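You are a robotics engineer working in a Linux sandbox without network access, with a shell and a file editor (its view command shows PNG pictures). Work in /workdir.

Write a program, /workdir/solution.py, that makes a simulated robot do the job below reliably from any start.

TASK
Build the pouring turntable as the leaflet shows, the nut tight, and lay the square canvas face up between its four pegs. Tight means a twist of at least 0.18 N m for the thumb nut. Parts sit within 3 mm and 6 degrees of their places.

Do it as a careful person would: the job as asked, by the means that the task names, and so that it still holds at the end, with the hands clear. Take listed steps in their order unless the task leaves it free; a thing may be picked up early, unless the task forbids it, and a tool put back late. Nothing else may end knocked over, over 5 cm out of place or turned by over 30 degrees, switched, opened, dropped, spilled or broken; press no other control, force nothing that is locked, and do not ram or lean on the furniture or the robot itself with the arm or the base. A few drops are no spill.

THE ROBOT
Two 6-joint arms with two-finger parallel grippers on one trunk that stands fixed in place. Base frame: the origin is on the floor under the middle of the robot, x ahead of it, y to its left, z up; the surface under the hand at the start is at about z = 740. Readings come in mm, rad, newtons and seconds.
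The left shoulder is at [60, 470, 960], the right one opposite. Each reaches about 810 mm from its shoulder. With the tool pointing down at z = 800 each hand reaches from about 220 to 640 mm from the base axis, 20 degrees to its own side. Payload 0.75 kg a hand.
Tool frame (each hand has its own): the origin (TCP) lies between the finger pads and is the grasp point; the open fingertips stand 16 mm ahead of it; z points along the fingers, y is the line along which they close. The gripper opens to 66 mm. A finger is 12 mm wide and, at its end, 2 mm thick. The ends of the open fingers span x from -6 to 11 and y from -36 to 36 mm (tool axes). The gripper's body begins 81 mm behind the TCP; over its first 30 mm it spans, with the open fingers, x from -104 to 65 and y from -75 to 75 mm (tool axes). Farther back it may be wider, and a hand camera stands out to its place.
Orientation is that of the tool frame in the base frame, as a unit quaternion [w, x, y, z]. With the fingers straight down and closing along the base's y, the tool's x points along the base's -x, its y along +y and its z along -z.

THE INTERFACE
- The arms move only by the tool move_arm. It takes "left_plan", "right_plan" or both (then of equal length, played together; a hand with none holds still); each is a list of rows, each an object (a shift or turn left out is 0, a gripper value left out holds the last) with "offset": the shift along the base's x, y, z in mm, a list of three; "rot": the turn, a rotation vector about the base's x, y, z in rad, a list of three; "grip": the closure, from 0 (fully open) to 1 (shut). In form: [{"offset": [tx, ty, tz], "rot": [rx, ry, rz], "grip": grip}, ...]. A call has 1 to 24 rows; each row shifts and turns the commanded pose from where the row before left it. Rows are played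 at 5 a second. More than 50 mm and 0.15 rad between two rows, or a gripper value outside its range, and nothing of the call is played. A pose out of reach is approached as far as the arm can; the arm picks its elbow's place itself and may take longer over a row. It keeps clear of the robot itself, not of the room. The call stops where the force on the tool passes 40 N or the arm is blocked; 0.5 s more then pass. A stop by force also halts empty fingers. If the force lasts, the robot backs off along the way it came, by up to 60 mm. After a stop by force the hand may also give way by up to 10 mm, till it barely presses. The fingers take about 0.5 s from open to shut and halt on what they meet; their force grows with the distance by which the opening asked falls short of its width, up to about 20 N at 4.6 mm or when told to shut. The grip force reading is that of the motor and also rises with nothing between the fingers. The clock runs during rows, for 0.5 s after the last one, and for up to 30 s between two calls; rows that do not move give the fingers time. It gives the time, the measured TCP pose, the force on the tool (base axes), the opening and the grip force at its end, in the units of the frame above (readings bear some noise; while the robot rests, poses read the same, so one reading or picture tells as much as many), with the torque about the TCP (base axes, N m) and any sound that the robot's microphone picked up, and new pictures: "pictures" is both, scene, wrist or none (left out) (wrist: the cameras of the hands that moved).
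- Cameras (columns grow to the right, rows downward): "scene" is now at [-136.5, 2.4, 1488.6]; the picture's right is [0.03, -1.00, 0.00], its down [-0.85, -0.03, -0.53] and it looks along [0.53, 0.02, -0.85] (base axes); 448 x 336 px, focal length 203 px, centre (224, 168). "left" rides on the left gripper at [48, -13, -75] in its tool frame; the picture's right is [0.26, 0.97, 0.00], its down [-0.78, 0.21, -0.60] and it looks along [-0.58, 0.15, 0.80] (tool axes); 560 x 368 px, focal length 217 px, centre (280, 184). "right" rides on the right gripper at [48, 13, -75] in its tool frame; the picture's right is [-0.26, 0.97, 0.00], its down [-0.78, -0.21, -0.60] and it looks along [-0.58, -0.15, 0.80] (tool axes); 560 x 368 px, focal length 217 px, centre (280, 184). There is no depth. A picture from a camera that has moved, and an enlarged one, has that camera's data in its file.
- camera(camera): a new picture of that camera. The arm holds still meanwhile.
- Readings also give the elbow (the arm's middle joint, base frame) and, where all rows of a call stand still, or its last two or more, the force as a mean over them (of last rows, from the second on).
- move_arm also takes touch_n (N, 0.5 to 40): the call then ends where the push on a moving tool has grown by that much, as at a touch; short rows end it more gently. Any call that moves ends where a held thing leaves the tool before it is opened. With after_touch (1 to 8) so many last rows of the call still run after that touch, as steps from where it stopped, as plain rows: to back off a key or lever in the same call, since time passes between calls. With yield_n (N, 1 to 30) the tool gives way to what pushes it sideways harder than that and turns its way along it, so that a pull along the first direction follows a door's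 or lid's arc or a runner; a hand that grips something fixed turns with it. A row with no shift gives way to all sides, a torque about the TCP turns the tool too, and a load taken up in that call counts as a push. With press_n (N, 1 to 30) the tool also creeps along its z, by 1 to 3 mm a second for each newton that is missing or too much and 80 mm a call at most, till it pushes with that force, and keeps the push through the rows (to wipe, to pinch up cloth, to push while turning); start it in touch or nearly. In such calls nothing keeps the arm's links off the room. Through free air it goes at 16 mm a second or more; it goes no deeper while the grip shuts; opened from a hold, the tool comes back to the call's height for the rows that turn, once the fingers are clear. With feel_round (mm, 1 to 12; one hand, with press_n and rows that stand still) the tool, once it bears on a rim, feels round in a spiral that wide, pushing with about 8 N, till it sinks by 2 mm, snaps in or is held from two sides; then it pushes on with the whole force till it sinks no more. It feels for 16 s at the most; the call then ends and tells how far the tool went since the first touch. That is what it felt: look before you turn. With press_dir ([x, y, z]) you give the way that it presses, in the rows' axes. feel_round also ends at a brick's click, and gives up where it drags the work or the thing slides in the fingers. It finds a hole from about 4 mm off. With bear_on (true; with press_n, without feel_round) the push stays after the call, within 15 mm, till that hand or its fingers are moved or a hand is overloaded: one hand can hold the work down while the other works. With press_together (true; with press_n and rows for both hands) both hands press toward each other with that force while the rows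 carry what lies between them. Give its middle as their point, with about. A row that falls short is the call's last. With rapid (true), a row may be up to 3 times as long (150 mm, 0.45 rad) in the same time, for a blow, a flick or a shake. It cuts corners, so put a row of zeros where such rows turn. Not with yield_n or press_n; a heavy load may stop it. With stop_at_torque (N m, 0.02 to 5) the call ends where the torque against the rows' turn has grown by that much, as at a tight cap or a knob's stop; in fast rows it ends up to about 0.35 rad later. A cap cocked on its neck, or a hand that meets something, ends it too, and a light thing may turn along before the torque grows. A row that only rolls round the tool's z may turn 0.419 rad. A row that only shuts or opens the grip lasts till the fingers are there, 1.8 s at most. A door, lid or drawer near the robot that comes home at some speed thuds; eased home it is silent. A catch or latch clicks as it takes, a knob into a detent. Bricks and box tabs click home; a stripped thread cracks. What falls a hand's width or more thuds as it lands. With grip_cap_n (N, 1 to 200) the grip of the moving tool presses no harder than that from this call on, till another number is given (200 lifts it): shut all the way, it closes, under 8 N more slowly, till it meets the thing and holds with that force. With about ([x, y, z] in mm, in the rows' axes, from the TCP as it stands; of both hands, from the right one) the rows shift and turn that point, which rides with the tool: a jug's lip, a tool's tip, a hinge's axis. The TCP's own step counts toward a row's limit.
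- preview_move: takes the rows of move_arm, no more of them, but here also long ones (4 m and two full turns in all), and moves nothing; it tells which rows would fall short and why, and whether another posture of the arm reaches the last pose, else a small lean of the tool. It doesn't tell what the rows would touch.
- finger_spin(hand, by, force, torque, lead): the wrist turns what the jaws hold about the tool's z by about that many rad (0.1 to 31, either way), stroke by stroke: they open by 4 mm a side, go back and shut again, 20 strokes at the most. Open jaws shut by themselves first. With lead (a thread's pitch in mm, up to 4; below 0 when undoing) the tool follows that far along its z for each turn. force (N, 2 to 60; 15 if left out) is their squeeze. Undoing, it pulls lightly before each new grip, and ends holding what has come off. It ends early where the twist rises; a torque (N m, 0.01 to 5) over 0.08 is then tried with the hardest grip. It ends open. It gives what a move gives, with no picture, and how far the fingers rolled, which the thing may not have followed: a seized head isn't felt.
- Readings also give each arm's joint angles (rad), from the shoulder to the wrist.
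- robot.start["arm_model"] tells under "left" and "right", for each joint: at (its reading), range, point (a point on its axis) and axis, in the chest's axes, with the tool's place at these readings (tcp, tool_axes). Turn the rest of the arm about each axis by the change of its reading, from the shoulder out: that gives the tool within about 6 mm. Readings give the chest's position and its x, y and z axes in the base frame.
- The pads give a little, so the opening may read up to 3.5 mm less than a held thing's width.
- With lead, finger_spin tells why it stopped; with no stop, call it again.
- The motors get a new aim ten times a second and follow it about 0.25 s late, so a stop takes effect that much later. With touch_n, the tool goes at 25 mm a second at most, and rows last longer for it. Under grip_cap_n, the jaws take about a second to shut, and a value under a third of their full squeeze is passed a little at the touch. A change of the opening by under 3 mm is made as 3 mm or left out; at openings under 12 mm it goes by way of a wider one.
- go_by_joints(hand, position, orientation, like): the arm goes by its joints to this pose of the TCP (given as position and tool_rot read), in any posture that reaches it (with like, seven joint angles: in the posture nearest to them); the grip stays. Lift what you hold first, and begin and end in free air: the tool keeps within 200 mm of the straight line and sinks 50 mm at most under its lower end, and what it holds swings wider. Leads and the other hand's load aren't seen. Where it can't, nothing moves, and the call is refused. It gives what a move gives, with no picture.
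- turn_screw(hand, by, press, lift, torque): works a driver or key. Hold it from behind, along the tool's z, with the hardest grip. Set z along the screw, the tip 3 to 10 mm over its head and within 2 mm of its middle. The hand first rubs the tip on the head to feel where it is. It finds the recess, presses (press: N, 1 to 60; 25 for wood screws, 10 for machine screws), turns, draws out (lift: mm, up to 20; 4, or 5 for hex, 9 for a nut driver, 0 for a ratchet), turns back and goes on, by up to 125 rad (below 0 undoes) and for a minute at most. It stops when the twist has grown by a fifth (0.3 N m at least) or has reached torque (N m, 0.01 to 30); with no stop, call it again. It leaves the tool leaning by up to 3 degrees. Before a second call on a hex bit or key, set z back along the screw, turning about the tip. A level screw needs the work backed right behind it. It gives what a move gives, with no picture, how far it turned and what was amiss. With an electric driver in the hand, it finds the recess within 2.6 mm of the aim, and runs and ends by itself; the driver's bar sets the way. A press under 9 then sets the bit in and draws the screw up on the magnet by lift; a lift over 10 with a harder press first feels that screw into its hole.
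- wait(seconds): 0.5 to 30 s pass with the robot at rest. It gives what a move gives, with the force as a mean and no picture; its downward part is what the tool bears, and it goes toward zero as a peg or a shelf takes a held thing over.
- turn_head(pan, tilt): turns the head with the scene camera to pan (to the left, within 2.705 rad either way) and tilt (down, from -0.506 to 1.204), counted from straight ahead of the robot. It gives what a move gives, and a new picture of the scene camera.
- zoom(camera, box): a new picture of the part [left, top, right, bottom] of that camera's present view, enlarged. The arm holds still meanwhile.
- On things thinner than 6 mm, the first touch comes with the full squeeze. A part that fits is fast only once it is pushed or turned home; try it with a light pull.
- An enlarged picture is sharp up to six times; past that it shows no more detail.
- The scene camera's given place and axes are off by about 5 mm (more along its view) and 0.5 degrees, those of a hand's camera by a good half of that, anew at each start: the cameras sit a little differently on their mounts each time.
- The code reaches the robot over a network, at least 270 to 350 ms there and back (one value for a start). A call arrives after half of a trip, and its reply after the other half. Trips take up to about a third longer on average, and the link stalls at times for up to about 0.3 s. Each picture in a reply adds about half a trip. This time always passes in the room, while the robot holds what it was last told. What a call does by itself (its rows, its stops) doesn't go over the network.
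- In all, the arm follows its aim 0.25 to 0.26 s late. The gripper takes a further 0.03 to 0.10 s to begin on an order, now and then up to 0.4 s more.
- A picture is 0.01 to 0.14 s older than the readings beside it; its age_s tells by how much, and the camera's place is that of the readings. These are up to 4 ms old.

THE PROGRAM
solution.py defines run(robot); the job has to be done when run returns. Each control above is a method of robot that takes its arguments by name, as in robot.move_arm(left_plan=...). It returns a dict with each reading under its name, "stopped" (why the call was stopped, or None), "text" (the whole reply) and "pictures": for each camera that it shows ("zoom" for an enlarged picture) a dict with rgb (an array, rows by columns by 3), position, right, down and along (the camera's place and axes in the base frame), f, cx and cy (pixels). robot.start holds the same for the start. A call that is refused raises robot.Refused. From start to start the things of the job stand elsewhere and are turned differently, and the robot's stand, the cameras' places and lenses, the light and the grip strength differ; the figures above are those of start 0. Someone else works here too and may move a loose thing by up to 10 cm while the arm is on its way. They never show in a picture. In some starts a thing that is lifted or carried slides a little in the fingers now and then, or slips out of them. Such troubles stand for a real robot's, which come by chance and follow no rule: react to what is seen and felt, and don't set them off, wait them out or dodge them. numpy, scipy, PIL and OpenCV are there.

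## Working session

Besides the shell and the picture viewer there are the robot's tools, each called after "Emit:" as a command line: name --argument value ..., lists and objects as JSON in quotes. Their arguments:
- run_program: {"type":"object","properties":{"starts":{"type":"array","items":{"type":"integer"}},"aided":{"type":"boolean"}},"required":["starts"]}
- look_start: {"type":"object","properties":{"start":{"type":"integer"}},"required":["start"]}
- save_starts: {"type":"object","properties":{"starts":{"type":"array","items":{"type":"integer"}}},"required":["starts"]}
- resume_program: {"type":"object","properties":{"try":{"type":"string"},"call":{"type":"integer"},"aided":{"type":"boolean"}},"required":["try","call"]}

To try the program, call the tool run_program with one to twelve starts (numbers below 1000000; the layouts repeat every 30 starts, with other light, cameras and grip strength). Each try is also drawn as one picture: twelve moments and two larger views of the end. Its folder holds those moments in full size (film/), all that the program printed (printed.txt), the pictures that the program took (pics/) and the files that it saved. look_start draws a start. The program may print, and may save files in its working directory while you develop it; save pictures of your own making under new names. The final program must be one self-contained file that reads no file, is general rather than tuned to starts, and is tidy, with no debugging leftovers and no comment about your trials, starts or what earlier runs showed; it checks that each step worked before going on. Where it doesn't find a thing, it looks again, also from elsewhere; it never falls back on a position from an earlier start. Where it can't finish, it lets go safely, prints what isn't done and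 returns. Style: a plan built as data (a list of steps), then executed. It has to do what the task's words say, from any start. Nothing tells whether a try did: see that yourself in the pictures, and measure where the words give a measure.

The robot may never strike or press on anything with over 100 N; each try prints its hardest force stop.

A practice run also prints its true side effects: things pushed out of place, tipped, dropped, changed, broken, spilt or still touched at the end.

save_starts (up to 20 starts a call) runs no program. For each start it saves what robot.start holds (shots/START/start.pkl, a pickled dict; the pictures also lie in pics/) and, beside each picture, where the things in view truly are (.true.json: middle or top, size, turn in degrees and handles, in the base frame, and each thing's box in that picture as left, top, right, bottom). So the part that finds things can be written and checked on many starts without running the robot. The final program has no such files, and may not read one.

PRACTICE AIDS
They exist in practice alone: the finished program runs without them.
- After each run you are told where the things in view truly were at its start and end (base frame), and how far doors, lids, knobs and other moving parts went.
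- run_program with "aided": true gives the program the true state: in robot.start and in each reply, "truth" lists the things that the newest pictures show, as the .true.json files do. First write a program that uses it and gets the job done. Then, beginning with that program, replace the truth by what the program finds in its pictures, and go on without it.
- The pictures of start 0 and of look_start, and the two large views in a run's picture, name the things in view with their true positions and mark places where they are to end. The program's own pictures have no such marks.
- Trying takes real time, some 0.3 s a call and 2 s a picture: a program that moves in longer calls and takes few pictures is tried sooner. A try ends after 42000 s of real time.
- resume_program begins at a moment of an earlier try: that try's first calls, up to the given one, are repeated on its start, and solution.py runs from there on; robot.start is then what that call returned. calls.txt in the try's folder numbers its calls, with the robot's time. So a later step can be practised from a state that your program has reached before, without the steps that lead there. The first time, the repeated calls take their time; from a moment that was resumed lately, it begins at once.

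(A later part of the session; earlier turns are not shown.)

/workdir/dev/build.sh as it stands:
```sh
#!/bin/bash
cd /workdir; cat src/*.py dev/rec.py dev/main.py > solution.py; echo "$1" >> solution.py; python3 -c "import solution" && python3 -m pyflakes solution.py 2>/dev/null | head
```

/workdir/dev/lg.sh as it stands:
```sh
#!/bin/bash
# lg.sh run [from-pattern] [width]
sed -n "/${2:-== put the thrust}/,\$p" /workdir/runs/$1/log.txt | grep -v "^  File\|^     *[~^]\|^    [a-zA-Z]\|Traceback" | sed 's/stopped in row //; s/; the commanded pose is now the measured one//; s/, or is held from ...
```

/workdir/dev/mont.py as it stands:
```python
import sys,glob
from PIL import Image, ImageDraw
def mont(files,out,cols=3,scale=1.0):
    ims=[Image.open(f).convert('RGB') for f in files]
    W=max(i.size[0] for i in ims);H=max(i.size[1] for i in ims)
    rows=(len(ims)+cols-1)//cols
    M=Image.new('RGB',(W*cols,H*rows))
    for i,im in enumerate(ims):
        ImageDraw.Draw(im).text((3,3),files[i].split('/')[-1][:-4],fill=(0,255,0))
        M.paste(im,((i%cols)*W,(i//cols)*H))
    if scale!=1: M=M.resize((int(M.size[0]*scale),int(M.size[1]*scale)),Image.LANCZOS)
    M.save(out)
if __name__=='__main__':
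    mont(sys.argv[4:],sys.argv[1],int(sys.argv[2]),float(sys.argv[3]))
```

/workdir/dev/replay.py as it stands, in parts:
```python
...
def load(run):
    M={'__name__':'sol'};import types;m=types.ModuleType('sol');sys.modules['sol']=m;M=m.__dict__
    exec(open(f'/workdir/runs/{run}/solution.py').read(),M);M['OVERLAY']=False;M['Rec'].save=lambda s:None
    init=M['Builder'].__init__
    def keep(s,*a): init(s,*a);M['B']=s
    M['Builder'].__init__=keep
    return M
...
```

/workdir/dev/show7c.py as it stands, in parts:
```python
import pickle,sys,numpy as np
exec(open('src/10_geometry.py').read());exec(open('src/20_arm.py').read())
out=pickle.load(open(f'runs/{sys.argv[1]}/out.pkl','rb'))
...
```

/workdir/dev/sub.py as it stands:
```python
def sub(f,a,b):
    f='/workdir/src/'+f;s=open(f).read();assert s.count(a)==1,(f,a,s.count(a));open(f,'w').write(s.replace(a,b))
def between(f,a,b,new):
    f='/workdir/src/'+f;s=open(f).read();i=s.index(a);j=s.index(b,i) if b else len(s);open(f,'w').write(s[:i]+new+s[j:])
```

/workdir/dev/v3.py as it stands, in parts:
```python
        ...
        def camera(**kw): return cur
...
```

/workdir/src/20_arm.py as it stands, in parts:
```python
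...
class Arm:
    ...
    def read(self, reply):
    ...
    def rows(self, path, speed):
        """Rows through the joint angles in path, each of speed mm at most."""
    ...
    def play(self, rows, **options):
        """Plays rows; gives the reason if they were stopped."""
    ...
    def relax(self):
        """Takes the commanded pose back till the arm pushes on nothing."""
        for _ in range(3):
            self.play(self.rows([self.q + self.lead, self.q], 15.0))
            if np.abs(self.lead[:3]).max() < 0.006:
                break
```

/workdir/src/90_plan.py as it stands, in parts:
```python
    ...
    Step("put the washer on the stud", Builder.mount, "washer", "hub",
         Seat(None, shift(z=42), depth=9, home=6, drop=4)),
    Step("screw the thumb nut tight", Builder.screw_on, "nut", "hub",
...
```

View /tmp/m.png

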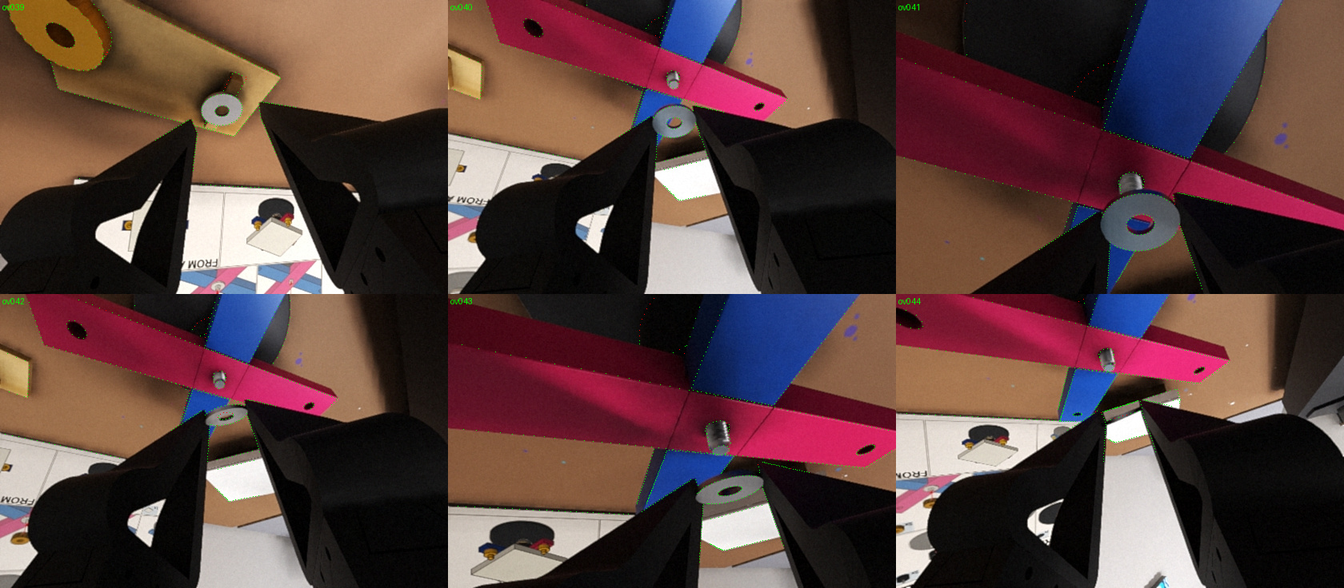

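```bash
cd /workdir && cat > /tmp/e.py <<'EOF'
exec(open('/workdir/dev/sub.py').read())
sub('20_arm.py','self.play(self.rows([self.q + self.lead, self.q], 15.0))','self.play(self.rows([self.q + 0.65 * self.lead, self.q], 15.0))')
sub('90_plan.py','depth=9, home=6, drop=4','depth=9, home=10.5, drop=6')
EOF
python3 /tmp/e.py; dev/build.sh "BRACE=False"
```

```text
(no output)
```

Emit:
run_program --starts '[4,3]' --aided true

```text
start 4: the program ran to its end; ended at 418 s after 255 calls; force stops 0; side effects: spin arm pink is still touched; picture: runs/030_start4/film.png
truly, at the start (base frame, mm): spindle foot middle [299.0, 42.0, 771.0], turned 170.0 degrees; thrust bearing middle [209.0, 186.0, 745.0], turned -177.0 degrees; turntable hub middle [427.0, 100.0, 765.0], turned -170.0 degrees; blue cross arm middle [280.0, -203.0, 747.0], turned -84.0 degrees; steel washer middle [480.0, -96.0, 757.0], turned -86.0 degrees; canvas peg middle [360.0, -123.0, 763.0], turned -94.0 degrees; canvas peg middle [356.0, -178.0, 763.0], turned -94.0 degrees; canvas peg middle [352.0, -233.0, 763.0], turned -94.0 degrees; canvas peg middle [315.0, -346.0, 759.0], turned 127.0 degrees; square blank canvas middle [415.0, 253.0, 788.0], turned -115.0 degrees; thumb nut middle [474.0, -170.0, 753.0], turned 104.0 degrees; washer board middle [482.0, -126.0, 748.0], turned -86.0 degrees; peg block middle [354.0, -205.0, 748.0], turned -94.0 degrees; leaflet middle [676.0, 50.0, 873.0], turned -75.0 degrees
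truly, at the end (base frame, mm): spindle foot middle [304.0, 46.0, 771.0], turned 171.0 degrees; turntable hub middle [304.0, 46.0, 806.0], turned -171.0 degrees; blue cross arm middle [303.0, 46.0, 816.0], turned 18.0 degrees; pink cross arm middle [294.0, 44.0, 904.0], turned -69.0 degrees; steel washer middle [480.0, -96.0, 757.0], turned -86.0 degrees; canvas peg middle [360.0, -123.0, 763.0], turned -94.0 degrees; canvas peg middle [356.0, -178.0, 763.0], turned -94.0 degrees; canvas peg middle [352.0, -233.0, 763.0], turned -94.0 degrees; canvas peg middle [315.0, -346.0, 759.0], turned 127.0 degrees; square blank canvas middle [415.0, 253.0, 788.0], turned -115.0 degrees; thumb nut middle [474.0, -170.0, 753.0], turned 104.0 degrees; washer board middle [482.0, -126.0, 748.0], turned -86.0 degrees; peg block middle [354.0, -205.0, 748.0], turned -94.0 degrees; leaflet middle [676.0, 50.0, 873.0], turned -75.0 degrees
Trying to put the pink arm across it: the blue arm is not where it should be.
Trying to put the pink arm across it: the blue arm is not where it should be.
Trying to put the pink arm across it: there is no place to put the pink arm down.
Trying to put the pink arm across it: there is no place to put the pink arm down.
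Trying to put the pink arm across it: there is no place to put the pink arm down.
Trying to put the pink arm across it: there is no place to put the pink arm down.
Not done: put the pink arm across it; put the washer on the stud; screw the thumb nut tight; put a peg into the first hole of the blue arm; put a peg into the second hole of the blue arm; put a peg into the first hole of the pink arm; put a peg into the second hole of the pink arm; lay the canvas between the pegs
cpu 25

start 3: the program ran to its end; ended at 675 s after 350 calls; force stops 0; side effects: none; picture: runs/030_start3/film.png
truly, at the start (base frame, mm): spindle foot middle [507.0, 0.0, 771.0], turned -178.0 degrees; thrust bearing middle [593.0, 180.0, 745.0], turned -141.0 degrees; turntable hub middle [275.0, 92.0, 765.0], turned -22.0 degrees; blue cross arm middle [312.0, -251.0, 747.0], turned 91.0 degrees; pink cross arm middle [253.0, -190.0, 747.0], turned -88.0 degrees; steel washer middle [561.0, -141.0, 757.0], turned -122.0 degrees; canvas peg middle [388.0, -108.0, 763.0], turned -90.0 degrees; canvas peg middle [388.0, -163.0, 763.0], turned -90.0 degrees; canvas peg middle [388.0, -218.0, 763.0], turned -90.0 degrees; canvas peg middle [508.0, -278.0, 759.0], turned 54.0 degrees; square blank canvas middle [419.0, 258.0, 788.0], turned -79.0 degrees; thumb nut middle [548.0, -204.0, 753.0], turned -61.0 degrees; canvas stand block middle [419.0, 258.0, 760.0], turned -79.0 degrees; peg block middle [388.0, -190.0, 748.0], turned -90.0 degrees; washer board middle [545.0, -167.0, 748.0], turned -122.0 degrees; leaflet middle [759.0, 111.0, 873.0], turned -87.0 degrees
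truly, at the end (base frame, mm): spindle foot middle [341.0, 8.0, 771.0], turned -177.0 degrees; turntable hub middle [341.0, 8.0, 806.0], turned 47.0 degrees; blue cross arm middle [340.0, 8.0, 816.0], turned -162.0 degrees; pink cross arm middle [340.0, 8.0, 816.0], turned 107.0 degrees; steel washer middle [341.0, 8.0, 824.0], turned -86.0 degrees; canvas peg middle [388.0, -108.0, 763.0], turned -90.0 degrees; canvas peg middle [388.0, -163.0, 763.0], turned -90.0 degrees; canvas peg middle [388.0, -218.0, 763.0], turned -90.0 degrees; square blank canvas middle [419.0, 258.0, 788.0], turned -79.0 degrees; thumb nut middle [341.0, 8.0, 836.0], turned 175.0 degrees; peg block middle [388.0, -190.0, 748.0], turned -90.0 degrees; canvas stand block middle [419.0, 258.0, 760.0], turned -79.0 degrees; washer board middle [545.0, -168.0, 748.0], turned -122.0 degrees; leaflet middle [759.0, 111.0, 873.0], turned -87.0 degrees
Trying to put the thrust bearing on the spindle: the left hand was stopped: stopped in row 5 (left hand): the held thing left the tool; the commanded pose is now the measured one.
Trying to screw the thumb nut tight: the right hand does not reach there.
Trying to screw the thumb nut tight: the right hand does not reach there.
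Trying to screw the thumb nut tight: the right hand does not reach there.
Trying to screw the thumb nut tight: the right hand does not reach there.
Trying to screw the thumb nut tight: the right hand does not reach there.
Trying to screw the thumb nut tight: the right hand does not reach there.
Not done: screw the thumb nut tight; put a peg into the first hole of the blue arm; put a peg into the second hole of the blue arm; put a peg into the first hole of the pink arm; put a peg into the second hole of the pink arm; lay the canvas between the pegs
cpu 25
```

```bash
cd /workdir && dev/lg.sh 030_start3 "== put the washer" 330 | grep -v "discover\|merit" | head -44; echo; dev/lg.sh 030_start4 "== put the pink" 200 | grep -v "discover\|merit\|scene" | head -20; dev/lg.sh 030_start3 "== put the thrust" 200 | grep -v "merit\|scene" | head -12
```

```text
== put the washer on the stud washer
move washer right 1.17 lean 0.3
#263 pic49 right: *washer 0.82/0.4(-7.2,5.2,0.0)
#268 pic50 right: *washer 0.88/0.5(-7.1,5.2,0.1)
#274 pic51 right: *foot! 0.00/0.0(-8.0,4.5,0.4), *hub 0.48/0.9(-7.8,4.4,0.5), *washer 0.85/0.2(-8.1,3.9,-0.1)
#277 pic52 right: *foot! 0.00/0.0(-7.9,4.6,0.3), *hub! 0.31/1.2(-7.8,4.5,0.5), *washer 0.86/0.3(-8.4,3.8,0.8)
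   lower 3 | 9.7 e0.6 F4 | 9.7 e1.1 F6 | 9.7 e1.6 F10
#285 pic53 right: *foot! 0.00/0.0(-7.9,4.7,0.3), *hub! 0.07/0.3(-7.8,4.5,-0.5), *washer 0.85/1.7(-7.9,3.1,0.2)
   miss [1.85 1.53 9.22]
#289 pic54 right: hub! 0.26/0.8, *foot! 0.00/0.0(-7.9,4.7,0.3), *washer! 0.33/0.5(-8.8,1.6,-7.0)
#290 pic55 right: hub! 0.18/1.5, *foot! 0.00/0.0(-7.9,4.8,0.3), *washer! 0.00/0.0(-8.8,1.7,-7.0)
   proud [0. 0. 0.]
== screw the thumb nut tight nut
move nut right 1.12 lean 0.0
#293 pic56 right: *nut 0.74/1.5(-7.6,6.6,0.8)
#298 pic57 right: *nut 0.67/1.2(-7.6,6.5,0.9)
#307 pic58 right: washer! 0.23/0.5, *foot 0.61/0.4(-8.0,5.3,0.3), *hub! 0.21/0.4(-7.8,5.1,0.5), *nut 0.65/0.3(-8.1,3.9,1.5)
#310 pic59 right: washer! 0.22/0.4, *foot 0.64/0.4(-9.0,4.0,0.4), *hub! 0.00/0.0(-8.8,3.8,0.5), *nut 0.55/1.0(-8.5,3.9,1.8)
   lower 3 | 4.6 e0.5 F4 | 4.6 e0.6 F8
#321 STOPPED 1 (right hand): it sank and bears again
   felt [-0.45  0.78  2.06]
   lower 3 | 2.1 e1.0 F1 | 2.1 e1.0 F4 | 2.1 e1.1 F6 | 2.0 e1.2 F9
#328 pic60 right: pink arm 0.70/3.5, *foot 0.74/0.6(-8.4,4.3,0.9), *hub! 0.00/0.0(-8.2,3.2,0.1), *nut 0.71/0.7(-8.7,3.9,1.6)
   miss [-0.51  0.39  1.57]
hub:[341.   9. 807.] y54 t1 blue arm:[341.   8. 816.] y-156 t1 nut:[341.   9. 837.] y-30 t1 [332.25  13.2  848.48] [3.9 7.6 9. ]
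#329 STOPPED the arm has no room for the strokes

hub:[342.   8. 807.] y49 t0 blue arm:[342.   8. 816.] y-160 t0 nut:[342.   8. 836.] y177 t0 [333.44  10.36 846.39] [ 0.1  1.9 -0.1] [ 1.04  0.86  0.93 -0.02  1.38  3.06] 24.6
#331 STOPPED the arm has no room for the strokes

hub:[341.   7. 807.] y48 t1 blue arm:[341.   7. 816.] y-161 t1 nut:[342.   7. 836.] y176 t1 [333.75   9.84 845.67] [-2.5 -4.6  0.4] [ 1.04  0.86  0.93 -0.01  1.38  3.06] 24.6
#333 STOPPED the arm has no room for the strokes

hub:[341.   7. 807.] y48 t1 blue arm:[341.   7. 816.] y-161 t1 nut:[342.   7. 836.] y176 t1 [334.24  10.   847.87] [-2.6 -1.7  0.6] [1.03 0.86 0.93 0.   1.39 3.06] 24.6
#335 STOPPED the arm has no room for the strokes

hub:[342.   8. 807.] y47 t1 blue arm:[341.   8. 816.] y-162 t1 nut:[342.   8. 836.] y175 t1 [333.6    8.44 847.17] [3.3 7.3 1.4] [1.03 0.85 0.94 0.01 1.39 3.06] 24.6
!! TROUBLE the right hand does not reach there
== recover
!! TROUBLE the right hand does not reach there
== recover
!! TROUBLE the right hand does not reach there
== recover
!! TROUBLE the right hand does not reach there

== put the pink arm across it pink arm
drag right [66.36  0.    0.  ]
#134 pic29 right: *pink arm 0.61/1.3(-3.0,-22.0,-0.1)
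#138 pic30 right: *pink arm 0.78/3.6(-0.6,-4.3,-0.1)
#147 pic31 right: foot 0.46/0.4(-0.6,-3.0,0.4), *pink arm 0.84/0.7(-0.3,-2.9,-0.3)
move pink arm right 0.42 lean 0.15
#150 pic32 right: foot 0.55/1.2(-0.6,-2.8,0.4), *pink arm 0.83/1.4(0.2,-2.9,-0.4)
#153 pic33 right: foot 0.46/0.7(-0.6,-2.8,0.4), *pink arm 0.81/0.3(0.2,-2.9,-0.4)
#166 pic34 right: *foot 0.54/0.9(-0.7,-2.9,0.4), *blue arm 0.84/1.7(0.8,-3.0,0.2), *pink arm 0.79/1.8(0.4,-3.6,0.4)
#168 pic35 right: *foot! 0.00/0.0(-0.8,-3.0,0.3), *blue arm 0.82/1.6(0.7,-3.1,0.2), *pink arm 0.78/0.4(1.0,-3.1,-0.1)
   lower 1 | 17.8 e0.6 F3 | 16.1 e0.5 F2 | 15.8 e1.2 F4 | 15.5 e1.4 F6
#181 STOPPED 1 (right hand): it sank and bears again
   felt [-2.14  1.85  0.89]
   lower 1
#185 pic36 right: *foot! 0.00/0.0(-0.5,-2.8,0.3), *blue arm 0.72/5.2(-1.0,-3.8,0.2), *pink arm 0.80/3.0(-0.3,-3.9,-0.1)
   miss [-1.28 -0.07 14.24]
#187 pic37 right: *foot! 0.00/0.0(-0.4,-2.7,0.3), *blue arm 0.85/2.2(-0.9,-3.7,0.2), *pink arm 0.78/0.5(0.0,-4.0,-0.2)
#190 pic38 right: *foot! 0.00/0.0(-0.3,-2.7,0.3), *blue arm 0.80/1.3(-0.8,-3.7,0.2), *pink arm 0.76/0.4(-0.9,-4.2,-0.1)
   lower 1 | 12.6 e0.7 F0 | 12.6 e0.5 F2 | 12.5 e0.3 F3 | 12.3 e1.2 F4 | 11.0 e1.8 F6
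#203 STOPPED 1 (right hand): it sank and bears again
== put the thrust bearing on the spindle bearing
move bearing left 2.11 lean 0.45
#27 pic11 left: *bearing 0.89/1.2(-10.7,5.7,0.5)
#31 pic12 left: *bearing 0.89/1.6(-10.6,5.5,0.6)
#40 STOPPED 5 (left hand): the held thing left the tool
!! TROUBLE the left hand was stopped: 5 (left hand): the held thing left the tool
== recover
  discover bearing [585. 195. 740.] (-9.9,5.7,0.5)
== put the thrust bearing on the spindle bearing
move bearing left 2.11 lean 0.45
#51 pic17 left: *bearing 0.89/0.5(-9.4,5.2,0.5)
#55 pic18 left: *bearing 0.89/0.7(-9.4,5.2,0.5)
```

```bash
cd /workdir && python3 - <<'EOF'
import pickle
L=pickle.load(open('runs/030_start3/log.pkl','rb'))
for i in (327,329,331):
    n,k,r=L[i];print(i,n,k if n!='move_arm' else '',{a:b for a,b in r.items() if a not in('text','truth','pictures') and not a.startswith(('left','chest','head'))})
print(L[329][2]['text'][:200]);print(L[329][2]['text'][-300:])
EOF
python3 dev/mont.py /tmp/m.png 3 0.8 runs/030_start3/ov0{52,53,54,55,59,60}.jpg
```

```text
327 move_arm  {'stopped': None, 'clock': 545.1, 'right_position': [343.4, 9.3, 849.4], 'right_tool_rot': [-0.006, -0.499, 0.866, -0.016], 'right_force': [3.9, 7.6, 9.0], 'right_torque': [-0.15, 0.36, 0.07], 'right_finger_gap': 26.1, 'right_grip_force': 32.8, 'right_joint angles': [1.044, 0.871, 0.0, 0.895, -0.021, 1.401, 0.002], 'right_elbow': [195.1, -238.0, 1108.0], "right joints allow a turn about the tool's z of": [2.967, -2.967]}
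329 finger_spin {'hand': 'right', 'by': 6.3, 'force': 15, 'torque': 0.3, 'lead': 1.25} {'stopped': 'the arm has no room for the strokes', 'clock': 582.7, 'right_position': [342.8, 5.4, 847.5], 'right_tool_rot': [0.015, 0.846, 0.534, -0.008], 'right_force': [0.1, 1.9, -0.1], 'right_torque': [0.04, -0.15, 0.01], 'right_finger_gap': 24.6, 'right_grip_force': 12.9, 'right_joint angles': [1.04, 0.857, 0.0, 0.93, -0.019, 1.382, 3.06], 'right_elbow': [193.9, -241.1, 1112.1], 'fingers rolled': 2.67, 'strokes': 5}
331 finger_spin {'hand': 'right', 'by': 6.3, 'force': 15, 'torque': 0.3, 'lead': 1.25} {'stopped': 'the arm has no room for the strokes', 'clock': 608.0, 'right_position': [343.1, 4.9, 846.8], 'right_tool_rot': [0.009, 0.847, 0.531, -0.012], 'right_force': [-2.5, -4.6, 0.4], 'right_torque': [0.07, -0.14, -0.04], 'right_finger_gap': 24.6, 'right_grip_force': 13.0, 'right_joint angles': [1.035, 0.857, 0.0, 0.932, -0.005, 1.381, 3.058], 'right_elbow': [195.9, -241.0, 1111.0], 'fingers rolled': 0.052, 'strokes': 3}
clock: 582.7
left_position: [341.2, 441.2, 996.5]
left_tool_rot: [0.025, -0.006, 1.0, -0.013]
left_force: [-0.4, -0.1, -1.0]
left_torque: [-0.01, 0.02, 0.04]
left_finger_gap: 63.2
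left_grip_force: 0.0
oint angles: [1.04, 0.857, 0.0, 0.93, -0.019, 1.382, 3.06]
right_elbow: [193.9, -241.1, 1112.1]
chest position: [0.1, -0.0, 960.1]
chest axes: [[1.0, 0.0, 0.0], [0.0, 1.0, 0.0], [0.0, 0.0, 1.0]]
head pan, tilt: [0.0, 1.002]
fingers rolled: 2.67
strokes: 5
stopped: the arm has no room for the strokes
```

View /tmp/m.png

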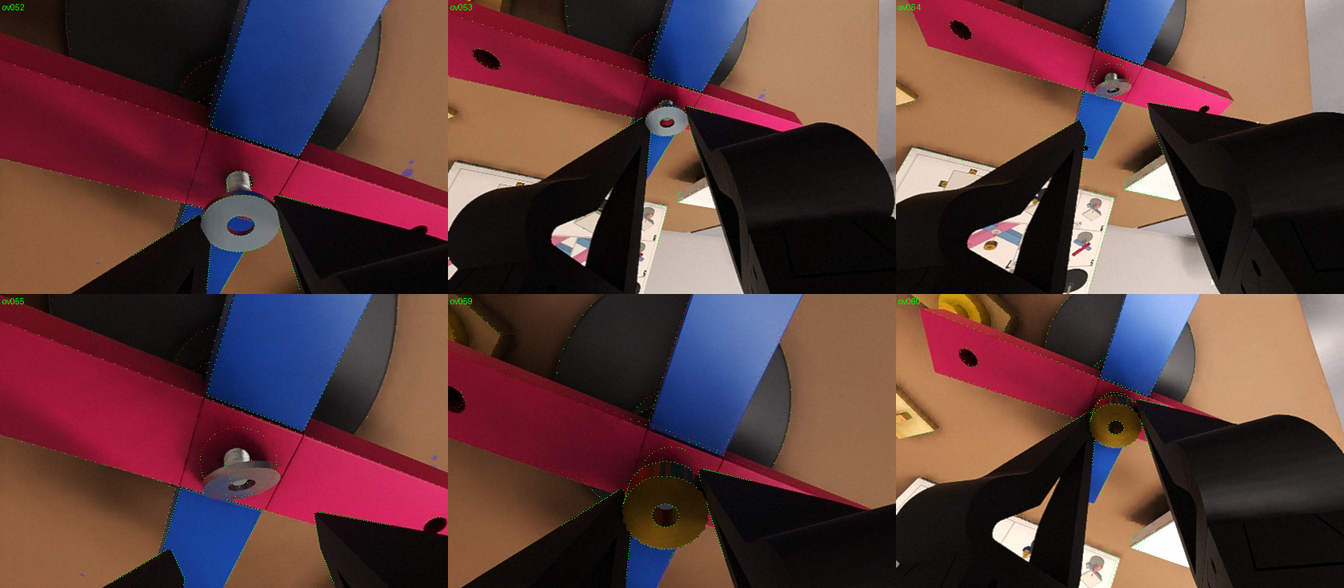

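```bash
cd /workdir && cat > solution.py <<'EOF'
import numpy as np
def run(robot):
    def show(tag,r):
        t=robot.camera(camera='right').get('truth') or []
        if isinstance(t,dict): t=t['things']
        s=' '.join(f"{x['name'].split()[-1]}:z{x['centre'][2]:.0f} y{x['yaw']:.0f}" for x in t if x['name'] in('thumb nut','turntable hub','blue cross arm'))
        print(tag,r['stopped'],r.get('fingers rolled'),r.get('strokes'),'t',r['clock'],'q5',r['right_joint angles'][6],'z',r['right_position'][2],'F',r['right_force'][2],'T',r['right_torque'][2],'gap',r['right_finger_gap'],s)
    r=robot.move_arm(right_plan=[{'offset':[0,0,3]},{}]);show('relax',r)
    for by in (1.0,2.0,2.0):
        r=robot.finger_spin(hand='right',by=by,force=15,torque=0.3,lead=1.25);show(f'spin {by}',r)
    from scipy.spatial.transform import Rotation as Ro
    def axis(r):
        w,x,y,z=r['right_tool_rot'];return Ro.from_quat([x,y,z,w]).as_matrix()[:,2]
    for k in range(2):
        r=robot.move_arm(right_plan=[{'grip':0.45},{}])
        a=-2.6-r['right_joint angles'][6];n=int(abs(a)/.4)+1
        r=robot.move_arm(right_plan=[{'rot':(axis(r)*a/n).tolist()}]*n+[{}]);show('back',r)
        r=robot.move_arm(right_plan=[{'grip':1},{}])
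        r=robot.move_arm(right_plan=[{'rot':(axis(r)*0.4).tolist(),'offset':[0,0,-0.08]}]*13,stop_at_torque=0.2);show('fwd',r)
EOF
```

```text
(no output)
```

Emit:
resume_program --try "030_start3" --call 328 --aided true

```text
start 3: the program ran to its end; ended at 640 s after 20 calls; force stops 0; side effects: spin nut is still touched; picture: runs/031_start3/film.png
truly, at the start (base frame, mm): spindle foot middle [507.0, 0.0, 771.0], turned -178.0 degrees; thrust bearing middle [593.0, 180.0, 745.0], turned -141.0 degrees; turntable hub middle [275.0, 92.0, 765.0], turned -22.0 degrees; blue cross arm middle [312.0, -251.0, 747.0], turned 91.0 degrees; pink cross arm middle [253.0, -190.0, 747.0], turned -88.0 degrees; steel washer middle [561.0, -141.0, 757.0], turned -122.0 degrees; canvas peg middle [388.0, -108.0, 763.0], turned -90.0 degrees; canvas peg middle [388.0, -163.0, 763.0], turned -90.0 degrees; canvas peg middle [388.0, -218.0, 763.0], turned -90.0 degrees; canvas peg middle [508.0, -278.0, 759.0], turned 54.0 degrees; square blank canvas middle [419.0, 258.0, 788.0], turned -79.0 degrees; thumb nut middle [548.0, -204.0, 753.0], turned -61.0 degrees; canvas stand block middle [419.0, 258.0, 760.0], turned -79.0 degrees; peg block middle [388.0, -190.0, 748.0], turned -90.0 degrees; washer board middle [545.0, -167.0, 748.0], turned -122.0 degrees; leaflet middle [759.0, 111.0, 873.0], turned -87.0 degrees
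truly, at the end (base frame, mm): spindle foot middle [341.0, 8.0, 771.0], turned -177.0 degrees; thrust bearing middle [341.0, 8.0, 776.0], turned 148.0 degrees; turntable hub middle [341.0, 7.0, 807.0], turned -76.0 degrees; blue cross arm middle [341.0, 8.0, 817.0], turned 121.0 degrees; pink cross arm middle [341.0, 8.0, 817.0], turned 30.0 degrees; steel washer middle [340.0, 7.0, 825.0], turned -164.0 degrees; canvas peg middle [388.0, -108.0, 763.0], turned -90.0 degrees; canvas peg middle [388.0, -163.0, 763.0], turned -90.0 degrees; canvas peg middle [388.0, -218.0, 763.0], turned -90.0 degrees; canvas peg middle [508.0, -278.0, 759.0], turned 54.0 degrees; square blank canvas middle [419.0, 258.0, 788.0], turned -79.0 degrees; thumb nut middle [340.0, 6.0, 836.0], turned -36.0 degrees; peg block middle [388.0, -190.0, 748.0], turned -90.0 degrees; canvas stand block middle [419.0, 258.0, 760.0], turned -79.0 degrees; washer board middle [545.0, -168.0, 748.0], turned -122.0 degrees; leaflet middle [759.0, 111.0, 873.0], turned -87.0 degrees
relax None None None t 547.0 q5 0.002 z 849.6 F 5.4 T -0.01 gap 26.1 hub:z807 y54 arm:z816 y-156 nut:z837 y-30
spin 1.0 None 0.995 1 t 553.7 q5 1.0 z 849.0 F 1.8 T 0.04 gap 41.3 hub:z806 y44 arm:z816 y-167 nut:z837 y-87
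spin 2.0 the arm has no room for the strokes 1.623 5 t 582.5 q5 3.058 z 846.7 F 1.1 T 0.03 gap 24.6 hub:z807 y-36 arm:z816 y114 nut:z837 y178
spin 2.0 the arm has no room for the strokes 0.052 3 t 614.9 q5 3.06 z 848.7 F 1.4 T 0.03 gap 24.6 hub:z807 y-37 arm:z816 y113 nut:z837 y177
back None None None t 621.4 q5 -2.569 z 841.8 F -0.8 T -0.13 gap 36.3 hub:z806 y-37 arm:z816 y146 nut:z837 y177
fwd None None None t 627.1 q5 2.599 z 842.5 F -0.5 T 0.1 gap 24.2 hub:z807 y96 arm:z816 y-81 nut:z836 y-114
back None None None t 633.4 q5 -2.58 z 841.8 F 0.3 T -0.13 gap 36.3 hub:z806 y100 arm:z816 y-63 nut:z836 y-109
fwd None None None t 639.4 q5 2.597 z 843.9 F 0.0 T 0.1 gap 24.2 hub:z807 y-76 arm:z817 y121 nut:z836 y-36
```

```bash
cd /workdir && python3 - <<'EOF'
s=open('solution.py').read()
s=s[:s.index("    r=robot.move_arm(right_plan=[{'offset':[0,0,3]}")]+'''    from scipy.spatial.transform import Rotation as Ro
    def axis(r):
        w,x,y,z=r['right_tool_rot'];return Ro.from_quat([x,y,z,w]).as_matrix()[:,2]
    r=robot.move_arm(right_plan=[{'offset':[0,0,11]},{}]);show('relax',r)
    for by in (5.0,5.0,8):
        r=robot.move_arm(right_plan=[{'grip':0.45},{}]);show('open',r)
        a=-2.6-r['right_joint angles'][6];n=int(abs(a)/.4)+1
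        r=robot.move_arm(right_plan=[{'rot':(axis(r)*a/n).tolist()}]*n+[{}]);show('back',r)
        r=robot.finger_spin(hand='right',by=by,force=15,torque=0.3,lead=1.25);show(f'spin {by}',r)
'''
open('solution.py','w').write(s)
EOF
```

```text
(no output)
```

Emit:
resume_program --try "030_start3" --call 328 --aided true

```text
start 3: the program ran to its end; ended at 611 s after 20 calls; force stops 0; side effects: spin arm blue is still touched; spin arm pink is still touched; spin nut is still touched; picture: runs/032_start3/film.png
truly, at the start (base frame, mm): spindle foot middle [507.0, 0.0, 771.0], turned -178.0 degrees; thrust bearing middle [593.0, 180.0, 745.0], turned -141.0 degrees; turntable hub middle [275.0, 92.0, 765.0], turned -22.0 degrees; blue cross arm middle [312.0, -251.0, 747.0], turned 91.0 degrees; pink cross arm middle [253.0, -190.0, 747.0], turned -88.0 degrees; steel washer middle [561.0, -141.0, 757.0], turned -122.0 degrees; canvas peg middle [388.0, -108.0, 763.0], turned -90.0 degrees; canvas peg middle [388.0, -163.0, 763.0], turned -90.0 degrees; canvas peg middle [388.0, -218.0, 763.0], turned -90.0 degrees; canvas peg middle [508.0, -278.0, 759.0], turned 54.0 degrees; square blank canvas middle [419.0, 258.0, 788.0], turned -79.0 degrees; thumb nut middle [548.0, -204.0, 753.0], turned -61.0 degrees; canvas stand block middle [419.0, 258.0, 760.0], turned -79.0 degrees; peg block middle [388.0, -190.0, 748.0], turned -90.0 degrees; washer board middle [545.0, -167.0, 748.0], turned -122.0 degrees; leaflet middle [759.0, 111.0, 873.0], turned -87.0 degrees
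truly, at the end (base frame, mm): spindle foot middle [341.0, 8.0, 771.0], turned -177.0 degrees; turntable hub middle [340.0, 8.0, 807.0], turned 51.0 degrees; blue cross arm middle [340.0, 8.0, 816.0], turned -146.0 degrees; pink cross arm middle [340.0, 8.0, 816.0], turned 124.0 degrees; steel washer middle [339.0, 8.0, 824.0], turned -69.0 degrees; canvas peg middle [388.0, -108.0, 763.0], turned -90.0 degrees; canvas peg middle [388.0, -163.0, 763.0], turned -90.0 degrees; canvas peg middle [388.0, -218.0, 763.0], turned -90.0 degrees; canvas peg middle [508.0, -278.0, 759.0], turned 54.0 degrees; square blank canvas middle [419.0, 258.0, 788.0], turned -79.0 degrees; thumb nut middle [339.0, 7.0, 836.0], turned -117.0 degrees; peg block middle [388.0, -190.0, 748.0], turned -90.0 degrees; canvas stand block middle [419.0, 258.0, 760.0], turned -79.0 degrees; washer board middle [545.0, -168.0, 748.0], turned -122.0 degrees; leaflet middle [759.0, 111.0, 873.0], turned -87.0 degrees
relax None None None t 547.3 q5 0.002 z 849.6 F -2.0 T -0.01 gap 26.1 hub:z807 y54 arm:z816 y-156 nut:z837 y-30
open None None None t 549.3 q5 0.003 z 850.5 F -1.7 T -0.08 gap 36.3 hub:z806 y54 arm:z816 y-156 nut:z837 y-30
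back None None None t 552.5 q5 -2.604 z 855.5 F -0.7 T -0.07 gap 36.3 hub:z806 y54 arm:z816 y-156 nut:z837 y-30
spin 5.0 None 4.992 2 t 563.3 q5 2.384 z 854.2 F 2.6 T 0.12 gap 39.8 hub:z806 y-93 arm:z816 y57 nut:z836 y36
open None None None t 565.3 q5 2.384 z 854.3 F 0.5 T 0.11 gap 36.7 hub:z806 y-93 arm:z816 y57 nut:z836 y36
back None None None t 569.8 q5 -2.585 z 844.1 F -2.0 T -0.06 gap 36.7 hub:z806 y-93 arm:z816 y58 nut:z836 y36
spin 5.0 None 4.992 2 t 580.2 q5 2.41 z 854.0 F 2.6 T 0.06 gap 39.8 hub:z806 y106 arm:z816 y-104 nut:z836 y122
open None None None t 582.2 q5 2.41 z 853.9 F 0.8 T 0.05 gap 36.7 hub:z806 y106 arm:z816 y-104 nut:z836 y122
back None None None t 586.4 q5 -2.583 z 844.0 F -2.3 T -0.1 gap 36.7 hub:z806 y115 arm:z816 y-72 nut:z836 y176
spin 8 the grip shut on nothing 5.236 2 t 610.0 q5 3.058 z 843.2 F -0.3 T 0.0 gap 17.9 hub:z807 y51 arm:z817 y-146 nut:z836 y-117
```

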